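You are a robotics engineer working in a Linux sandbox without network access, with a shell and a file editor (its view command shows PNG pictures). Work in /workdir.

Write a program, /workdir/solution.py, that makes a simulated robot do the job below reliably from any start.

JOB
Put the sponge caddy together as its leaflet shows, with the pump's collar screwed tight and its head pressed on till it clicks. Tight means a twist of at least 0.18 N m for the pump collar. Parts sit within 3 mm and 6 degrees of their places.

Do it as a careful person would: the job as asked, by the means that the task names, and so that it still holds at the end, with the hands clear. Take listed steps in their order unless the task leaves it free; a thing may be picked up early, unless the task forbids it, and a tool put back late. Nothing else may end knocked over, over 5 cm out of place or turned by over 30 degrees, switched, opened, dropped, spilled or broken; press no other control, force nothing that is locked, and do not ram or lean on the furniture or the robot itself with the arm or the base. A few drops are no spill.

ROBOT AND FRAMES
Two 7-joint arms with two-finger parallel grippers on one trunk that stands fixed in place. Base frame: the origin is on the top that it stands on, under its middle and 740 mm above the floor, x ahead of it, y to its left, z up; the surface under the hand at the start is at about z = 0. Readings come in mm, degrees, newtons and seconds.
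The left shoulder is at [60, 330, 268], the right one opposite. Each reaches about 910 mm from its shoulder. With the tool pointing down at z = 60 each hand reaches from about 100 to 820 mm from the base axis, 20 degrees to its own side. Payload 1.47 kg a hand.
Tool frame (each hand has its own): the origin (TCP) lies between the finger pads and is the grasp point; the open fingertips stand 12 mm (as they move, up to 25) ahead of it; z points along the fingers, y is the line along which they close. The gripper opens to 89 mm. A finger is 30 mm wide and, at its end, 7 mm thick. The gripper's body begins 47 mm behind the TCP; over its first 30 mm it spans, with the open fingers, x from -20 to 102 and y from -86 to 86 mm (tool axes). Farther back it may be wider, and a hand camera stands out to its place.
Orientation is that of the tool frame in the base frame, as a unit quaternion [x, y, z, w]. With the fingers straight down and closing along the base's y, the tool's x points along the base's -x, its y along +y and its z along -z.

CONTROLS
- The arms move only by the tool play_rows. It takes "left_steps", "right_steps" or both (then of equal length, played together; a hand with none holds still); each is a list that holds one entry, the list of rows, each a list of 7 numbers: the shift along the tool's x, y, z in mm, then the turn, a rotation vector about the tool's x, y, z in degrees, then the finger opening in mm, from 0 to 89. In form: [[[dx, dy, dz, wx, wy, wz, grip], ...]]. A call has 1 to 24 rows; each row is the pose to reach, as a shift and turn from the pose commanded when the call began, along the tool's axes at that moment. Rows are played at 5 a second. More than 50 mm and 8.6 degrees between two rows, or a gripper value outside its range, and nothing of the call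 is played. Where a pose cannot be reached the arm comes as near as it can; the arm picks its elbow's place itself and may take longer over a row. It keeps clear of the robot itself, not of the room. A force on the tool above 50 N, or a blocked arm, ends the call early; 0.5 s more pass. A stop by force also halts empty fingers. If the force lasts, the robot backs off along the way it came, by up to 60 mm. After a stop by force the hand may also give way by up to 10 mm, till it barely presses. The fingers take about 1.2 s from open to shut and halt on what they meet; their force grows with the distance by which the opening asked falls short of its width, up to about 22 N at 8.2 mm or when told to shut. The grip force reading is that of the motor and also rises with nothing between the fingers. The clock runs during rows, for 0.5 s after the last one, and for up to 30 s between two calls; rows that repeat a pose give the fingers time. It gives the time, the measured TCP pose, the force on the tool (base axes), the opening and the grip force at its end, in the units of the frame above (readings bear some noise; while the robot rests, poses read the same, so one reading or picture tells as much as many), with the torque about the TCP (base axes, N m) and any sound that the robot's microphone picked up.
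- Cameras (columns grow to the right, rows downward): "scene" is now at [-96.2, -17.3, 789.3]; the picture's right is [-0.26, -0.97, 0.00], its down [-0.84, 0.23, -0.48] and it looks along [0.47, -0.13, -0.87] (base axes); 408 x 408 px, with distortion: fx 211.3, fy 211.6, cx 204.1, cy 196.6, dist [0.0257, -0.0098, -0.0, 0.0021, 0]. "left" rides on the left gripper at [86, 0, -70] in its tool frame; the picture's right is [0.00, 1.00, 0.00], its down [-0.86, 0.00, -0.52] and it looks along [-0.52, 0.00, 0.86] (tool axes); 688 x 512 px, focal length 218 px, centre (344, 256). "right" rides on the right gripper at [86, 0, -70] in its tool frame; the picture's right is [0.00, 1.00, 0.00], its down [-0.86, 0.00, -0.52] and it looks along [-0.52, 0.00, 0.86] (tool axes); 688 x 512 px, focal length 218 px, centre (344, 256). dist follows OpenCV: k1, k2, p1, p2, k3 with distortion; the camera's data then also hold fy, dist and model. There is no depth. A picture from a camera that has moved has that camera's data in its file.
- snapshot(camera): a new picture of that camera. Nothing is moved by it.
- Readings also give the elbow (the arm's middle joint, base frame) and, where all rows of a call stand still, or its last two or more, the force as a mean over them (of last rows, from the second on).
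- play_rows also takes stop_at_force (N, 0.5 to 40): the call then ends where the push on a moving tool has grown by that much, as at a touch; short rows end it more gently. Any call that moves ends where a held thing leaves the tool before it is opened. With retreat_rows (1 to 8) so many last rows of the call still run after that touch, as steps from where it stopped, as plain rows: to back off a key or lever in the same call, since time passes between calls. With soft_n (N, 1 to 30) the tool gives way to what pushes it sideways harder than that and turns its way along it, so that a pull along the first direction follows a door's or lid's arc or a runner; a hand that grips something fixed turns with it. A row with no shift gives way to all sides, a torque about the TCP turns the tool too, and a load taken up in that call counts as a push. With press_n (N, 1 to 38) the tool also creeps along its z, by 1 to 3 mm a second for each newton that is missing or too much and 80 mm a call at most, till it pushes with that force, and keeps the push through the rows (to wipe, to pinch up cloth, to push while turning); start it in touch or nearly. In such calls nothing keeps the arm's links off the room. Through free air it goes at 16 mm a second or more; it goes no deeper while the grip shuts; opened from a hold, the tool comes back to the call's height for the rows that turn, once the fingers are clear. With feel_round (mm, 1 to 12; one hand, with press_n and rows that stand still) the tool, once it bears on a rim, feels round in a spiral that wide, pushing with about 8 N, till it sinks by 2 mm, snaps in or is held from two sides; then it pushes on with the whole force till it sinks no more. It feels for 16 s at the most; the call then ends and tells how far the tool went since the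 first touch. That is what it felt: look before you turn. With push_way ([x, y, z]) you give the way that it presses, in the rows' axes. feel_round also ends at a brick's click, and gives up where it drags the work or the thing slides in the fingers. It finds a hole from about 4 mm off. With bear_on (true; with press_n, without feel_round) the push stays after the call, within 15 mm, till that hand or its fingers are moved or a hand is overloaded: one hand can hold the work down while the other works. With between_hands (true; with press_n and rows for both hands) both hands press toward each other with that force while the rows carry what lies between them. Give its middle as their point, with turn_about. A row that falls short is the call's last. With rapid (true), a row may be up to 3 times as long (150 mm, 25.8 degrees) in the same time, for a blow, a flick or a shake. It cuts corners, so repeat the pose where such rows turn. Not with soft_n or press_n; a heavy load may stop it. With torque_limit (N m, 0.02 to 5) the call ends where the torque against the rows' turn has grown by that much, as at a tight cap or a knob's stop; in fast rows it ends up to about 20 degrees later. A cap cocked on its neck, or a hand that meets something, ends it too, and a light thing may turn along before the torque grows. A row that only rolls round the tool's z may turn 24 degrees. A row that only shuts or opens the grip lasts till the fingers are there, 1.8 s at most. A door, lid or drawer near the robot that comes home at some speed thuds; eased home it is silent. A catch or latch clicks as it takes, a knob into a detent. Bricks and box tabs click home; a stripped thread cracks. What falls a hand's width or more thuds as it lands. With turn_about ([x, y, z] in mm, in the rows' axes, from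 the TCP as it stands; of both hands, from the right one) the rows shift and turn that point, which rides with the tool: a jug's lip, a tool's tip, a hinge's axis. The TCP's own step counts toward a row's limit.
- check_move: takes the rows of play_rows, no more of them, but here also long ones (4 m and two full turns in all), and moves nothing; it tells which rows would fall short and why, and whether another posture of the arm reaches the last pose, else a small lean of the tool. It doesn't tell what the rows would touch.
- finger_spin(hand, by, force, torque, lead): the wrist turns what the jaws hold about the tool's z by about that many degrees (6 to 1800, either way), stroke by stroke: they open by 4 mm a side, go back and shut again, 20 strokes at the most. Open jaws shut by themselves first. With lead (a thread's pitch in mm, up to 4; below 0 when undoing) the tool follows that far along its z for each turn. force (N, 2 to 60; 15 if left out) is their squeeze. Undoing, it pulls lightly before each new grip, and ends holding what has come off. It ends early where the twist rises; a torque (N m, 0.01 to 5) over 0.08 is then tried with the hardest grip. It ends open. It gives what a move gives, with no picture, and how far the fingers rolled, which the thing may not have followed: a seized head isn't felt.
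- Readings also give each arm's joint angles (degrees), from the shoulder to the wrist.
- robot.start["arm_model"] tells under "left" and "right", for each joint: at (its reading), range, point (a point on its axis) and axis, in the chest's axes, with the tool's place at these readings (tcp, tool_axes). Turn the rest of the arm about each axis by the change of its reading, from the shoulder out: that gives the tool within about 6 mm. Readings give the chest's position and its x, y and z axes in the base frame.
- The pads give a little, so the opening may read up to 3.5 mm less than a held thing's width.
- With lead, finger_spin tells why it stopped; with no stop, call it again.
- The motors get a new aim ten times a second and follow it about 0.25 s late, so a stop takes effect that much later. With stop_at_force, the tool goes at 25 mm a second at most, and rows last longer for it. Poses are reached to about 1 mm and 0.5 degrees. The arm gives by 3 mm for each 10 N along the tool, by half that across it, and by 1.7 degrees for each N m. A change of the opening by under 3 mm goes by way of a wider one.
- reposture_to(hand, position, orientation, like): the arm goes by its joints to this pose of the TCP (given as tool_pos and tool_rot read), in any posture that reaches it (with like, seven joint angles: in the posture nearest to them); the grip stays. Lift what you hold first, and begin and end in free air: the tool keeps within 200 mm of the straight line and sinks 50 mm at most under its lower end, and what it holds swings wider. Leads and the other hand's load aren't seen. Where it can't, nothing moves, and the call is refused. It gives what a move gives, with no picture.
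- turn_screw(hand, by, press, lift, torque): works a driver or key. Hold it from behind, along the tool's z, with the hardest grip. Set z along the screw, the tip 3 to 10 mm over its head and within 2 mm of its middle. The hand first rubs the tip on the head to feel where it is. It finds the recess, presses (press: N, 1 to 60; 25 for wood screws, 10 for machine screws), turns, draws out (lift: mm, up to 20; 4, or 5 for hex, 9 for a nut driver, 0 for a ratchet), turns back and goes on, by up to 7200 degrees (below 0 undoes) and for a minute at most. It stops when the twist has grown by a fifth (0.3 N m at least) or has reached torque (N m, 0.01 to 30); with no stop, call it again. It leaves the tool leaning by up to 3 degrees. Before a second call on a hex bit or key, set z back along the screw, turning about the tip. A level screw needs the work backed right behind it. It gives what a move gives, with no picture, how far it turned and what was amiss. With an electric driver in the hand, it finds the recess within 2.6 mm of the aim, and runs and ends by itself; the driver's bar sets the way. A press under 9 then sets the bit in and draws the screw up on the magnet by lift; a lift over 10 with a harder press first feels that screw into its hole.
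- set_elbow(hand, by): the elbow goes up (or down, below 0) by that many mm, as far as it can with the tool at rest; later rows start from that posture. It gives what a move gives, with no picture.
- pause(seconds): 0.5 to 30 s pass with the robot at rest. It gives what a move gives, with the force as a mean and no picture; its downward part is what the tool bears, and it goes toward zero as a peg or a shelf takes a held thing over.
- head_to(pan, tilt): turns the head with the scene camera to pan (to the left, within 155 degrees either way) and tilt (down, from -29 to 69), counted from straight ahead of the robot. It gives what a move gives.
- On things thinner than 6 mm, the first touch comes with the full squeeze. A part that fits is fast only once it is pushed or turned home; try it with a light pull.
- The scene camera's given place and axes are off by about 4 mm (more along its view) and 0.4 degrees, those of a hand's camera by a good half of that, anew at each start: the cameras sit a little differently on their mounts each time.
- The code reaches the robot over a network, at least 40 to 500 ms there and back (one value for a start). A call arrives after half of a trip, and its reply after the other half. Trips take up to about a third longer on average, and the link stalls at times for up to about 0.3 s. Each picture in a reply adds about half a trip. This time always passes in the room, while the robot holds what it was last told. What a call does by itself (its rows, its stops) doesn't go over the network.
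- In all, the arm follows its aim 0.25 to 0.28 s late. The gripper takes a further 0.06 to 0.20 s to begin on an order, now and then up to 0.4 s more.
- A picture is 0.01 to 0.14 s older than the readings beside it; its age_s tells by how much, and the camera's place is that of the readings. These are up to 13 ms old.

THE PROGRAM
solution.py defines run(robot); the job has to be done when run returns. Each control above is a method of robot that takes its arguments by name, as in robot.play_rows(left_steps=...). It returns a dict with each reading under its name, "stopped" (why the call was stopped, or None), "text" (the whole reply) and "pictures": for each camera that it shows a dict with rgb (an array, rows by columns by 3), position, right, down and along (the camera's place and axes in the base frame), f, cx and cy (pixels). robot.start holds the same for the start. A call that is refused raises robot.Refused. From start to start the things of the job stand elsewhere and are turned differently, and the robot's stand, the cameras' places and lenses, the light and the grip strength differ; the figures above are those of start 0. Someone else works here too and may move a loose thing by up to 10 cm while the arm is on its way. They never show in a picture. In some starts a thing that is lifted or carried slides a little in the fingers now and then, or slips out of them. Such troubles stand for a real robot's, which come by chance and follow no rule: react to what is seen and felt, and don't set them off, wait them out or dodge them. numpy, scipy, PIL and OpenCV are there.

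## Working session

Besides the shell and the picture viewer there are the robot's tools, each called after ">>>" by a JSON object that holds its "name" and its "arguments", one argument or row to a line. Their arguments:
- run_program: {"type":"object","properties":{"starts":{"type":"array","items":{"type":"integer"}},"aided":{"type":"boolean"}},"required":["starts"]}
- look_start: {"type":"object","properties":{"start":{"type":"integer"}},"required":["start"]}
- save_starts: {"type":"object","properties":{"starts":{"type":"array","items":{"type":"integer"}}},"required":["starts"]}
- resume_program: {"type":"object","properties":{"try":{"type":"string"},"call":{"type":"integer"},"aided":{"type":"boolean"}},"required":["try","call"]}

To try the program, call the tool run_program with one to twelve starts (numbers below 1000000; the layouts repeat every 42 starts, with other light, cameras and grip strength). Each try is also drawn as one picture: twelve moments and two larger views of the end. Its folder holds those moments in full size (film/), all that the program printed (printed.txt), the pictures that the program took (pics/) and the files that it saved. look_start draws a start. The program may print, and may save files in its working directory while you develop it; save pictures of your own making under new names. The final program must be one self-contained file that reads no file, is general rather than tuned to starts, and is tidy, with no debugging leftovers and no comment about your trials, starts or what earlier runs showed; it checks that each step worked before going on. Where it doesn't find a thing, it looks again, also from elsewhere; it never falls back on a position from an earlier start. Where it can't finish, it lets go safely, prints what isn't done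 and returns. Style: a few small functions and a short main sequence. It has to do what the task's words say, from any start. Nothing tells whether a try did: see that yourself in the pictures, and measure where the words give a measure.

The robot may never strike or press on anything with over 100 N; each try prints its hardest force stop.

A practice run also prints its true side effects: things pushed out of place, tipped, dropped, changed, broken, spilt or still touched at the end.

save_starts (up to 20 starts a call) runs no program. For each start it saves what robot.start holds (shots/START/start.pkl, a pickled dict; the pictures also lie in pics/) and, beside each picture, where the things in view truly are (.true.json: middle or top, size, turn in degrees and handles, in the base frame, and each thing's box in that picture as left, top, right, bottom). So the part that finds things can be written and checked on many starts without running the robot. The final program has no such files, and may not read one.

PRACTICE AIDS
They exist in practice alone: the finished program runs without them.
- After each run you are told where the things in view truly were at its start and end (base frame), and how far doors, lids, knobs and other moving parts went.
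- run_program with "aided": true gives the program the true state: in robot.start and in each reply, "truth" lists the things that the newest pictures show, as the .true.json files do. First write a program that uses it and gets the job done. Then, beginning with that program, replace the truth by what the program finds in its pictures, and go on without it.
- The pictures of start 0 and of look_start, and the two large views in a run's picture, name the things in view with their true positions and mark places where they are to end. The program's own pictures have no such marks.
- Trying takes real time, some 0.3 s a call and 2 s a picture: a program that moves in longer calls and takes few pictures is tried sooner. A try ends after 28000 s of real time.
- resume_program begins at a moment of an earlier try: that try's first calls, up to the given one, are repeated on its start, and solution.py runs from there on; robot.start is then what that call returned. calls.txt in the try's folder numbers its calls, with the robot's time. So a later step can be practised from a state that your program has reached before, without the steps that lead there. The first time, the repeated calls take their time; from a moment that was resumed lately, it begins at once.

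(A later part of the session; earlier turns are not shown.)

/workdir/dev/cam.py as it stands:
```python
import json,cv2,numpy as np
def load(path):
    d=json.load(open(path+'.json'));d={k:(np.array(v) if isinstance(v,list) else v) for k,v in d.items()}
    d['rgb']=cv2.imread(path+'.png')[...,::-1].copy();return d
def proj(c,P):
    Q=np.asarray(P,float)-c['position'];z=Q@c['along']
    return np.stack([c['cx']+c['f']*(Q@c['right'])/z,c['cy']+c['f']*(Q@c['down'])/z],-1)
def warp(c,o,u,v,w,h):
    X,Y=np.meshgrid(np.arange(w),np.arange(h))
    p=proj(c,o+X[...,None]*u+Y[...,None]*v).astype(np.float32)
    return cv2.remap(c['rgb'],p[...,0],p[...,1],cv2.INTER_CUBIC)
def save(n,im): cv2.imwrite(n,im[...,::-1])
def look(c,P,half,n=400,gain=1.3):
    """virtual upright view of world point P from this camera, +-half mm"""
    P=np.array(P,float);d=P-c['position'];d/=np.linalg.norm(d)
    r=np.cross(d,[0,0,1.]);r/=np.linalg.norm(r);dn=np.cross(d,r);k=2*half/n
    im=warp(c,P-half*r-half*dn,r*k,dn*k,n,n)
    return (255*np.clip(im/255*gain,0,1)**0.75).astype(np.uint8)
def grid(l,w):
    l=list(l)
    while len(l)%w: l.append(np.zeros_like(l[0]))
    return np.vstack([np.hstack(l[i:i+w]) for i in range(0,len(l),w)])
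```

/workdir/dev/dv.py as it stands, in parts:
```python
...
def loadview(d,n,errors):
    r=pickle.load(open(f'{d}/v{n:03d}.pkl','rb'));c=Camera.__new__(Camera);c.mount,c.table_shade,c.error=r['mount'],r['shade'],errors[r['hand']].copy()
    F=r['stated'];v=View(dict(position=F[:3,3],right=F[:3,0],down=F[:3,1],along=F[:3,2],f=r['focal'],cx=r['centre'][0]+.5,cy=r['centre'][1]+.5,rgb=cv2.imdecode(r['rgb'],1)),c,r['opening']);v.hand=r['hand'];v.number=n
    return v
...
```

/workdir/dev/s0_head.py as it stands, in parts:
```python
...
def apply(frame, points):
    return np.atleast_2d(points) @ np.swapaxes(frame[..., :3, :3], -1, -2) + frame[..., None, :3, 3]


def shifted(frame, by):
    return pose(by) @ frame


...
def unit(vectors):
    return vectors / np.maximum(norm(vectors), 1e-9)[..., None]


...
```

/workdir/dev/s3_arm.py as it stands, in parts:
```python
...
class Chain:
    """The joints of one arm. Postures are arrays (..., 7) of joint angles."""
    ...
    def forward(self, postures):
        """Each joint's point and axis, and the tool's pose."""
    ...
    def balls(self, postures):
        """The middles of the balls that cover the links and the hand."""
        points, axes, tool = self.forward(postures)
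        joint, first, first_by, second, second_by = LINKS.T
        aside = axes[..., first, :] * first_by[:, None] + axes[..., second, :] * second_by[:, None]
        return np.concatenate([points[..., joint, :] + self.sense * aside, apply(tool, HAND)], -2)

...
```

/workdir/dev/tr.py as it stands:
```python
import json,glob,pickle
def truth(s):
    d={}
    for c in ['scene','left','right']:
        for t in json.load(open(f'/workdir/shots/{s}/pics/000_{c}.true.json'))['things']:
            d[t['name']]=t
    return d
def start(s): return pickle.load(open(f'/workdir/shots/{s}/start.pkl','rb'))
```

```bash
cd /workdir/runs; grep -B3 "met something" 036_start108/printed.txt | cut -c1-200 | head -60; grep -n "stop_at_force': 5" 036_start108/trace.txt | grep "'stopped'" | cut -c1-230 | head -12; grep -n "stop_at_force': 5" 036_start110/trace.txt | grep "'stopped'" | cut -c1-330 | head -3
```

```text
[39]  track divider worth 1.00 [0.78] score 0.84 [ 0.8  0.6 -0. ] [ 0.   0.  -0.2] 
plan divider  right grip 3.3 cost 9.5 (60, [12, 37, 35, 126, -1, 80, -157], 0) (30, [77, -61, -70, 173, -100, 67, -76], 0)
[40]  track divider worth 1.00 [0.7] score 0.85 [ 0.6  0.7 -0. ] [ 0. -0.  0.] 
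the fingers met something at the divider; trying again
plan divider  right grip 3.3 cost 8.8 (60, [12, 37, 35, 126, -1, 80, -157], 0) (30, [77, -61, -70, 173, -100, 67, -76], 0)
[41]  track divider worth 1.00 [0.7] score 0.84 [-0.1 -0.2 -0. ] [ 0. -0.  0.] 
the fingers met something at the divider; trying again
plan divider  right grip 3.3 cost 9.8 (60, [12, 37, 35, 126, -1, 80, -157], 0) (30, [77, -61, -70, 173, -100, 67, -76], 0)
[42]  track divider worth 1.00 [0.72] score 0.85 [-0.   0.1 -0. ] [ 0.  -0.   0.2] 
the fingers met something at the divider; trying again
plan divider  right grip 3.3 cost 9.1 (60, [12, 38, 35, 125, -1, 81, -157], 0) (30, [78, -65, -70, 173, -99, 71, -78], 0)
[43]  track divider worth 1.00 [0.72] score 0.84 [-0.2  0.1 -0. ] [ 0.  -0.  -0.3] 
the fingers met something at the divider; trying again
plan divider  right grip 3.3 cost 9.2 (60, [12, 37, 35, 126, -1, 80, -157], 0) (30, [77, -61, -70, 173, -100, 67, -76], 0)
[44]  track divider worth 1.00 [0.71] score 0.84 [ 0.5 -0.  -0. ] [ 0.  -0.   0.2] 
the fingers met something at the divider; trying again
plan divider  right grip 3.3 cost 11.5 (60, [12, 37, 35, 126, -1, 80, -157], 0) (30, [77, -61, -70, 173, -100, 67, -76], 0)
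[45]  track divider worth 1.00 [0.71] score 0.84 [-0.2  0.1 -0. ] [ 0.  -0.  -0.1] 
the fingers met something at the divider; trying again
plan divider  right grip 3.3 cost 10.5 (60, [12, 38, 35, 125, -1, 81, -157], 0) (30, [78, -65, -70, 173, -99, 71, -78], 0)
[46]  track divider worth 1.00 [0.71] score 0.85 [-0.1 -0.2 -0. ] [ 0.  -0.  -0.2] 
STEP FAILED divider the fingers met something at the divider
--
    if not self.reach_for(thing, way, grip.opening):
           ~~~~~~~~~~~~~~^^^^^^^^^^^^^^^^^^^^^^^^^^
  File "solution.py", line 1790, in reach_for
    raise Failed(f"the fingers met something at the {thing.name}")
<run_path>.Failed: the fingers met something at the divider
123:172 r play {'stop_at_force': 5} 9 [-0.4, 0.2, 34.6, -0.0, -0.0, -0.0, 89.0] -> [186.6, -106.4, 28.5] F [0.3, 0.5, 1.2] T [0.05, -0.08, -0.01] w 88.8 {'stopped': "stopped in row 6 (right hand): the force on the tool changed by 
127:177 r play {'stop_at_force': 5} 9 [-0.4, -1.7, 34.0, -0.2, -0.1, -0.1, 89.0] -> [186.2, -106.1, 27.7] F [-0.5, -0.5, 0.7] T [0.06, -0.11, -0.07] w 88.8 {'stopped': "stopped in row 6 (right hand): the force on the tool changed 
132:183 r play {'stop_at_force': 5} 10 [-0.2, -0.2, 35.4, -0.1, 0.1, 0.0, 89.0] -> [183.6, -107.2, 27.4] F [0.3, -0.4, 0.8] T [0.03, -0.09, 0.0] w 88.8 {'stopped': "stopped in row 8 (right hand): the force on the tool changed by a
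137:189 r play {'stop_at_force': 5} 10 [-0.5, 0.0, 35.1, -0.1, -0.0, -0.0, 86.0] -> [188.6, -104.4, 27.4] F [-0.3, 0.0, 1.5] T [0.15, -0.18, 0.02] w 85.4 {'stopped': "stopped in row 8 (right hand): the force on the tool changed by
142:195 r play {'stop_at_force': 5} 9 [0.0, -0.3, 34.7, -0.1, -0.1, -0.0, 86.0] -> [185.5, -106.5, 28.4] F [-0.3, 0.3, 0.5] T [0.04, -0.06, -0.02] w 85.4 {'stopped': "stopped in row 7 (right hand): the force on the tool changed by
146:200 r play {'stop_at_force': 5} 9 [-0.4, -0.1, 34.7, 0.1, -0.1, -0.0, 86.0] -> [185.9, -108.6, 28.7] F [0.4, -0.9, 0.6] T [0.08, -0.07, -0.06] w 85.4 {'stopped': "stopped in row 7 (right hand): the force on the tool changed by
151:206 r play {'stop_at_force': 5} 10 [0.4, 0.2, 35.2, 0.0, 0.0, -0.0, 86.0] -> [189.3, -105.9, 27.2] F [-0.8, -1.3, 2.4] T [0.14, -0.27, 0.0] w 85.4 {'stopped': "stopped in row 8 (right hand): the force on the tool changed by as
```

```bash
cd /workdir/dev; cat > t42.py <<'E'
from dv import *
import pickle
d='/workdir/runs/036_start108'
e=pickle.load(open(d+'/e041.pkl','rb'))['after']
for n,(p,f) in e['poses'].items(): print(n,None if p is None else (p[:3,3].round(),p[:3,2].round(2)),f)
st=pickle.load(open(d+'/start.pkl','rb'));ch=Chain(st,'right')
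q=np.array([12, 37, 35, 126, -1, 80, -157.]);T=ch.forward(q)[2];print(T.round(2));print(ch.balls(q).round()[-10:])
print(apply(inv(shifted(T,(186,-106,27)-T[:3,3])),[(301,-36,z) for z in (0,40,80)]).round())
E
python3 t42.py
```

```text
flask (array([  55., -196.,   -0.]), array([0., 0., 1.])) False
pot (array([435., -57.,   0.]), array([-0., -0.,  1.])) False
rail block (array([ 527., -425.,    0.]), array([-0.,  0.,  1.])) False
rail (array([ 527., -425.,    4.]), array([-0.02,  0.  ,  1.  ])) False
pump stand (array([ 413., -178.,   -0.]), array([-0., -0.,  1.])) False
pump (array([ 414., -178.,   10.]), array([-0.01,  0.  ,  1.  ])) False
base (array([ 355., -272.,    0.]), array([-0.,  0.,  1.])) False
divider (array([ 135., -136.,    2.]), array([0.87, 0.5 , 0.  ])) False
divider block (array([ 434., -662.,   -0.]), array([0., 0., 1.])) False
tray (array([305.,  -3.,  -0.]), array([0., 0., 1.])) False
leaflet (array([ 587., -445.,    1.]), array([0.49, 0.  , 0.87])) False
brush (array([ 183., -221.,    0.]), array([0., 0., 1.])) False
pan (array([ 347., -293.,    9.]), array([-0.,  0.,  1.])) True
grid (array([ 355., -272.,   26.]), array([-0.,  0.,  1.])) True
collar (array([ 179., -317.,    0.]), array([ 0., -0.,  1.])) False
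head (array([ 517., -185.,   -0.]), array([0., 0., 1.])) False
[[  -0.44   -0.5    -0.75  177.79]
 [  -0.26    0.87   -0.43 -111.65]
 [   0.86    0.     -0.51   20.81]
 [   0.      0.      0.      1.  ]]
[[ 364. -103.  247.]
 [ 371.  -77.  193.]
 [ 334.  -35.  213.]
 [ 364.   -4.  148.]
 [ 327.  -26.  122.]
 [ 290.  -47.   97.]
 [ 207.  -43.   56.]
 [ 253. -120.   56.]
 [ 203.  -97.  119.]
 [ 185. -107.   26.]]
[[ -92.    3. -102.]
 [ -57.    3. -123.]
 [ -23.    3. -143.]]
```

```bash
cd /workdir; python3 - <<'E'
import json
for t in json.load(open('shots/0/pics/000_scene.true.json'))['things']: print(t['name'],t.get('size'),t.get('centre'))
E
ls runs/007*/pics | head -60
```

```text
caddy base [228.0, 102.0, 54.0] [260.0, -127.0, 27.0]
drip pan [88.0, 113.0, 21.0] [181.0, -336.0, 11.0]
drain grid [84.0, 70.0, 32.0] [330.0, -340.0, 16.0]
sponge divider [4.0, 80.0, 50.0] [434.0, -392.0, 30.0]
soap flask [52.0, 52.0, 112.0] [325.0, -230.0, 56.0]
pump unit [26.0, 26.0, 132.0] [404.0, 27.0, 76.0]
brush pot [52.0, 52.0, 48.0] [178.0, -18.0, 24.0]
knob brush [41.0, 41.0, 80.0] [307.0, 54.0, 40.0]
rail bow [207.0, 14.0, 142.0] [424.0, -152.0, 75.0]
pump collar [34.0, 34.0, 19.0] [334.0, 179.0, 10.0]
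pump head [54.0, 27.0, 21.0] [235.0, 75.0, 11.0]
slotted block [48.0, 60.0, 22.0] [434.0, -392.0, 11.0]
turned pump stand [60.0, 60.0, 100.0] [404.0, 27.0, 50.0]
leaflet [420.0, 193.0, 265.0] [577.0, -133.0, 133.0]
long drilled block [240.0, 60.0, 34.0] [425.0, -152.0, 17.0]
000_left.json
000_left.png
000_right.json
000_right.png
000_scene.json
000_scene.png
005_right.json
005_right.png
006_scene.json
006_scene.png
009_left.json
009_left.png
018_left.json
018_left.png
021_left.json
021_left.png
022_right.json
022_right.png
025_right.json
025_right.png
027_right.json
027_right.png
038_left.json
038_left.png
047_left.json
047_left.png
051_left.json
051_left.png
052_right.json
052_right.png
065_left.json
065_left.png
074_left.json
074_left.png
078_left.json
078_left.png
079_right.json
079_right.png
082_right.json
082_right.png
084_right.json
084_right.png
098_left.json
098_left.png
106_left.json
106_left.png
110_left.json
110_left.png
111_right.json
111_right.png
124_left.json
124_left.png
132_left.json
132_left.png
136_left.json
136_left.png
137_right.json
137_right.png
```

```bash
cd /workdir/dev; cat > t43.py <<'E'
from dv import *
import pickle
d='/workdir/runs/036_start108'
e=pickle.load(open(d+'/e041.pkl','rb'));k=e['views'][0]
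v=pickle.load(open(f'{d}/v{k:03d}.pkl','rb'));a=cv2.imdecode(v['rgb'],1)[...,::-1]
b=cv2.imread('/workdir/runs/007_start27/pics/025_right.png');c=cv2.imread('/workdir/runs/007_start27/pics/111_right.png')
v=pickle.load(open(f'{d}/v002.pkl','rb'));
for k in (3,4,5,6,7):
    v=pickle.load(open(f'{d}/v{k:03d}.pkl','rb'));print(k,v['stated'][:3,3].round(),v['stated'][:3,2].round(2))
v=pickle.load(open(f'{d}/v005.pkl','rb'))
cv2.imwrite('a.png',np.vstack([np.hstack([a,cv2.imdecode(v['rgb'],1)[...,::-1]]),np.hstack([b,c])]))
E
python3 t43.py
```

```text
3 [333. -59. 375.] [ 0.   -0.52 -0.86]
4 [413. -59. 374.] [ 0.   -0.52 -0.86]
5 [ 414. -351.  374.] [-0.    0.52 -0.85]
6 [ 335. -350.  373.] [-0.    0.51 -0.86]
7 [ 334. -369.  375.] [ 0.   -0.52 -0.85]
```

View /workdir/dev/a.png

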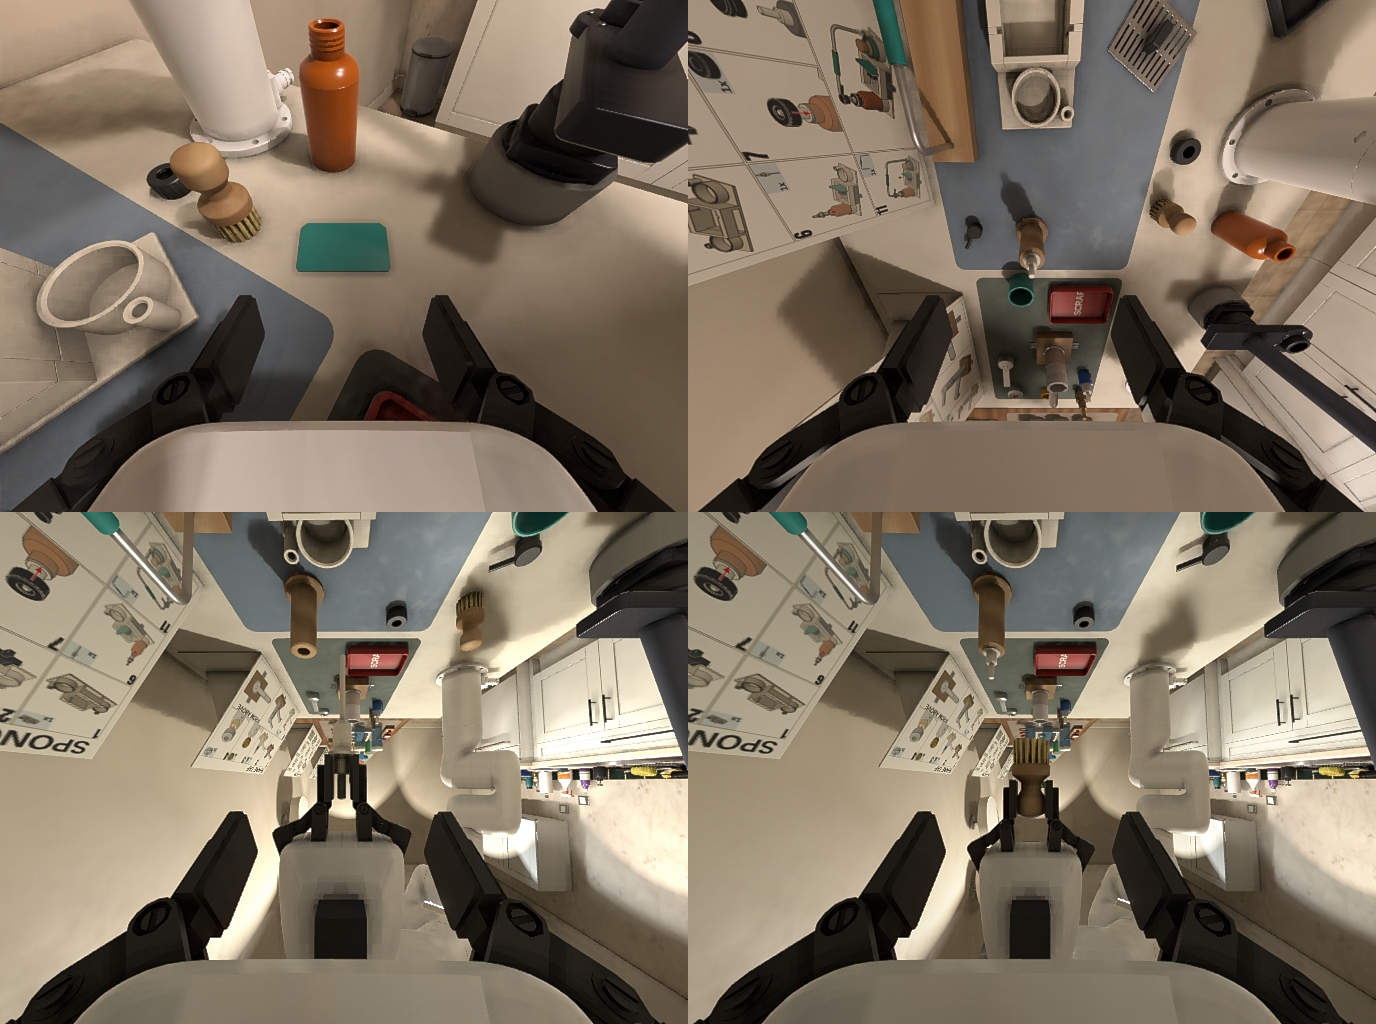

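```bash
cd /workdir/dev; cat dv.py | sed -n 1,200p | grep -n "^def " ; cat > t44.py <<'E'
from dv import *
import pickle,glob
def crop(d,k,name,z=5,r=55):
    e=pickle.load(open(f'{d}/e{k:03d}.pkl','rb'));v=loadview(d,e['views'][0],e['after']['errors']) if 0 else None
    p=pickle.load(open(f"{d}/v{e['views'][0]:03d}.pkl",'rb'));im=cv2.imdecode(p['rgb'],1)[...,::-1]
    P=e['after']['poses'][name][0];l=apply(inv(p['stated'])@P,(0,0,25))[0];c=(l[:2]/l[2]*p['focal']+p['centre']).astype(int)
    im=np.pad(im,((r,r),(r,r),(0,0)))
    return cv2.resize(im[c[1]:c[1]+2*r,c[0]:c[0]+2*r],None,fx=z*55/r,fy=z*55/r,interpolation=cv2.INTER_CUBIC)
ims=[crop('/workdir/runs/036_start108',41,'divider')]
for d in ['/workdir/runs/032_start106','/workdir/runs/031_start105','/workdir/runs/031_start103']:
    ks=[int(f[-7:-4]) for f in sorted(glob.glob(d+'/e*.pkl')) if (lambda e:e['thing']=='divider' and e['kind']=='track')(pickle.load(open(f,'rb')))]
    ims+=[crop(d,ks[0],'divider',r=70),crop(d,ks[1],'divider',r=110)]
ims=[cv2.resize(i,(450,450)) for i in ims[:6]]
cv2.imwrite('a.png',np.vstack([np.hstack(ims[:3]),np.hstack(ims[3:])]))
E
python3 t44.py
```

```text
8:def cams(s):
11:def getview(run,name,cm,opening=89):
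14:def shape_of(n): return globals()[n.upper().replace(' ','_')]
15:def true_poses(s):
23:def edges_of(sh,f,v,others=()):
25:def overlay(v,items,centre,half,n=480,others=(),gain=1.2):
33:def room(s):
38:def run_dir(run,s): return glob.glob(f'/workdir/runs/{run:03d}_start{s}')[0]
39:def run_start(run,s):
42:def survey_views(run,s,count=8):
48:def offline_scene(run,s):
52:def err(th,T):
55:def rdir(run,s=None): return sorted(glob.glob(f'/workdir/runs/{run:03d}_start{"*" if s is None else s}'))[0]
56:def loadview(d,n,errors):
60:def event(run,k,s=None,when='after'):
71:def show(run,ks,s=None,n=520,half=None,when='after',cols=3,gain=1.2):
```

View /workdir/dev/a.png

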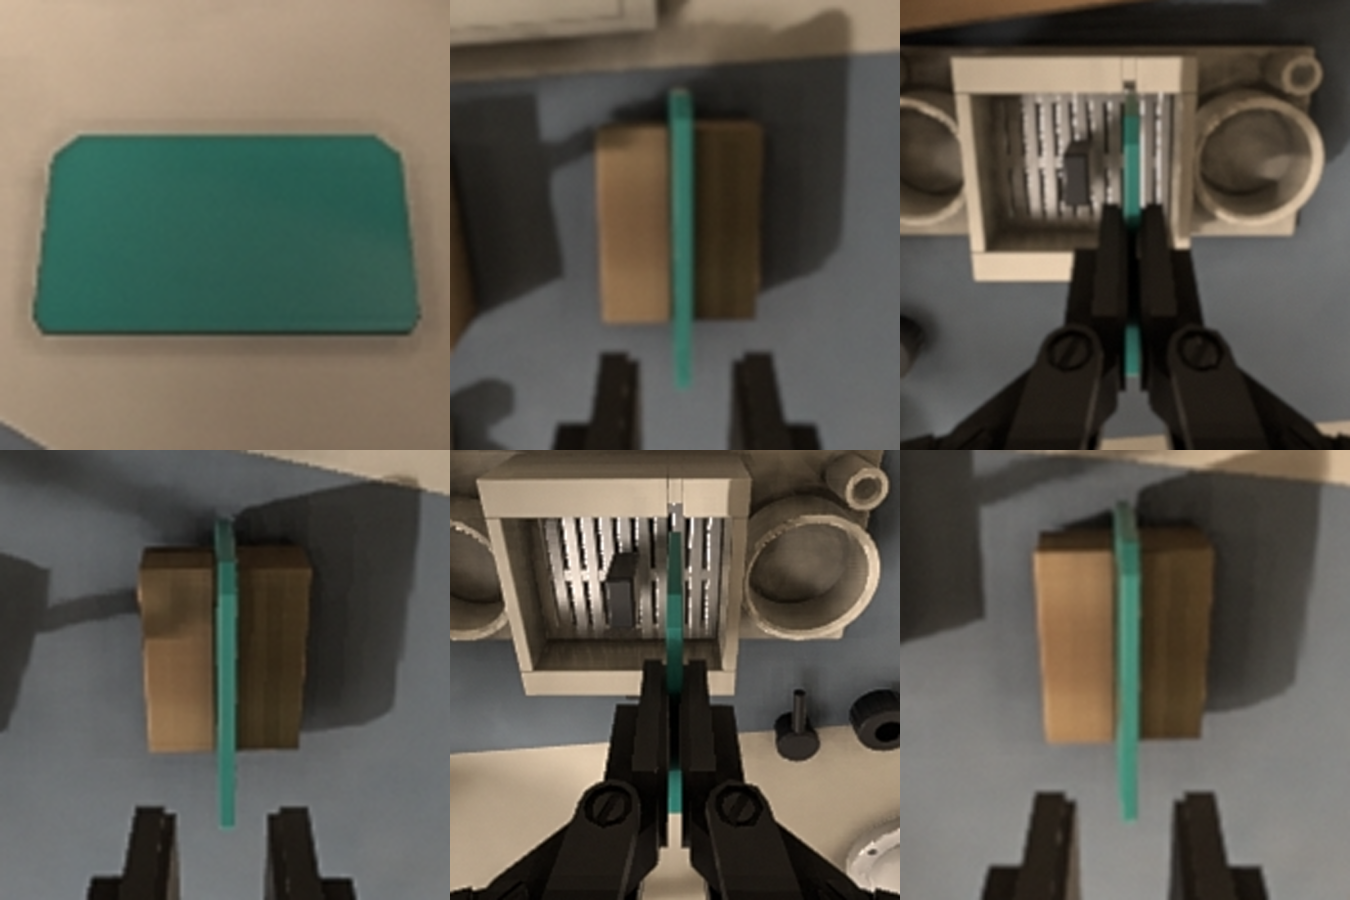

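```bash
cd /workdir/dev; cat > t45.py <<'E'
from dv import *
import pickle,glob
out=[]
for d in ['/workdir/runs/032_start106','/workdir/runs/031_start105','/workdir/runs/031_start103','/workdir/runs/029_start102','/workdir/runs/032_start104']:
    E=[pickle.load(open(f,'rb')) for f in sorted(glob.glob(d+'/e*.pkl'))]
    for e in E:
        if e['kind']!='track' or e['after']['loads']['left']=='divider' or e['after']['loads']['right']=='divider':continue
        P,fit=e['after']['poses']['divider'];k=e['views'][0];p=pickle.load(open(f"{d}/v{k:03d}.pkl",'rb'))
        l=apply(inv(p['stated'])@P,(0,0,40))[0];c=(l[:2]/l[2]*p['focal']+p['centre']).astype(int)
        face=abs(unit(apply(inv(P),p['stated'][:3,3])[0]-(0,0,40))[0])
        if l[2]>30 and 60<c[0]<630 and 40<c[1]<330: out.append((face/l[2],d,k,c,fit,l[2]))
out.sort(key=lambda o:-o[0]);ims=[];seen=set()
for s,d,k,c,fit,z in out:
    if (d,fit) in seen: continue
    seen.add((d,fit));p=pickle.load(open(f"{d}/v{k:03d}.pkl",'rb'));im=cv2.imdecode(p['rgb'],1)[...,::-1];r=int(60*218/z)
    im=np.pad(im,((r,r),(r,r),(0,0)));ims.append(cv2.resize(im[c[1]:c[1]+2*r,c[0]:c[0]+2*r],(400,400),interpolation=cv2.INTER_CUBIC));print(d,k,fit)
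cv2.imwrite('a.png',np.vstack([np.hstack(ims[:3]),np.hstack(ims[3:6])]))
E
python3 t45.py
```

```text
/workdir/runs/032_start104 37 False
/workdir/runs/032_start106 43 False
/workdir/runs/032_start106 76 True
/workdir/runs/032_start104 72 True
/workdir/runs/029_start102 67 True
/workdir/runs/031_start103 40 True
/workdir/runs/031_start105 64 True
/workdir/runs/031_start103 30 False
/workdir/runs/029_start102 27 False
/workdir/runs/031_start105 38 False
```

View /workdir/dev/a.png

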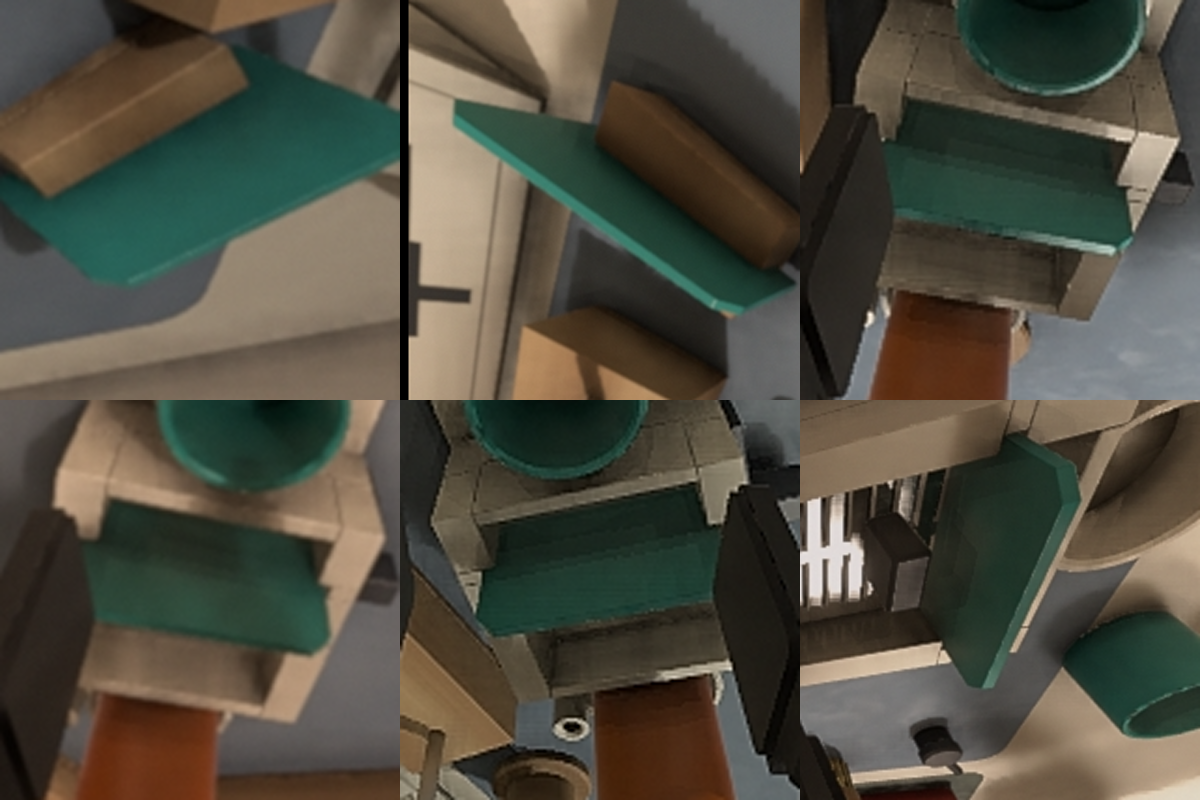

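```bash
cd /workdir/dev; cat > t46.py <<'E'
from dv import *
import pickle,glob
out=[]
for d in glob.glob('/workdir/runs/03[126]_start*'):
    try: st=pickle.load(open(d+'/start.pkl','rb'))
    except Exception: continue
    ch={h:Chain(st,h) for h in('left','right')}
    for f in sorted(glob.glob(d+'/e*.pkl')):
        try:e=pickle.load(open(f,'rb'))
        except Exception: continue
        if e['kind']!='track' or len(e['views'])!=1:continue
        k=e['views'][0];p=pickle.load(open(f"{d}/v{k:03d}.pkl",'rb'));o='left' if p['hand']=='right' else 'right'
        T=ch[o].forward(e['after']['postures'][o][0])[2]
        l=apply(inv(p['stated'])@T,(0,0,-110))[0];c=(l[:2]/l[2]*p['focal']+p['centre']).astype(int)
        face=abs(unit(apply(inv(T),p['stated'][:3,3])[0]-(0,0,-110))[1])
        if l[2]>30 and 30<c[0]<660 and 20<c[1]<380: out.append((face**2/l[2],d,k,c,T,l[2]))
out.sort(key=lambda o:-o[0]);ims=[]
for s,d,k,c,T,z in out[:6]:
    p=pickle.load(open(f"{d}/v{k:03d}.pkl",'rb'));im=cv2.imdecode(p['rgb'],1)[...,::-1].copy();r=int(130*218/z)
    im=cv2.resize(im,None,fx=3,fy=3,interpolation=cv2.INTER_CUBIC)
    for pt in [(-40,0,-62),(-40,0,-130),(-72,0,-113),(0,0,0),(86,0,-70)]:
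        l=apply(inv(p['stated'])@T,pt)[0];cv2.circle(im,(3*(l[:2]/l[2]*p['focal']+p['centre'])).astype(int),3,(0,0,255),-1)
    r*=3;c=c*3
    im=np.pad(im,((r,r),(r,r),(0,0)));ims.append(cv2.resize(im[c[1]:c[1]+2*r,c[0]:c[0]+2*r],(450,450)));print(d,k,round(s*z,2),z)
cv2.imwrite('a.png',np.vstack([np.hstack(ims[:3]),np.hstack(ims[3:6])]))
E
python3 t46.py
```

```text
/workdir/runs/036_start110 84 0.01 203.26928099029644
/workdir/runs/036_start110 84 0.01 203.26928099029644
/workdir/runs/031_start103 53 0.0 207.2753118238987
/workdir/runs/031_start103 53 0.0 207.2753118238987
/workdir/runs/031_start105 55 0.0 207.85291096130538
/workdir/runs/031_start105 55 0.0 207.85291096130538
```

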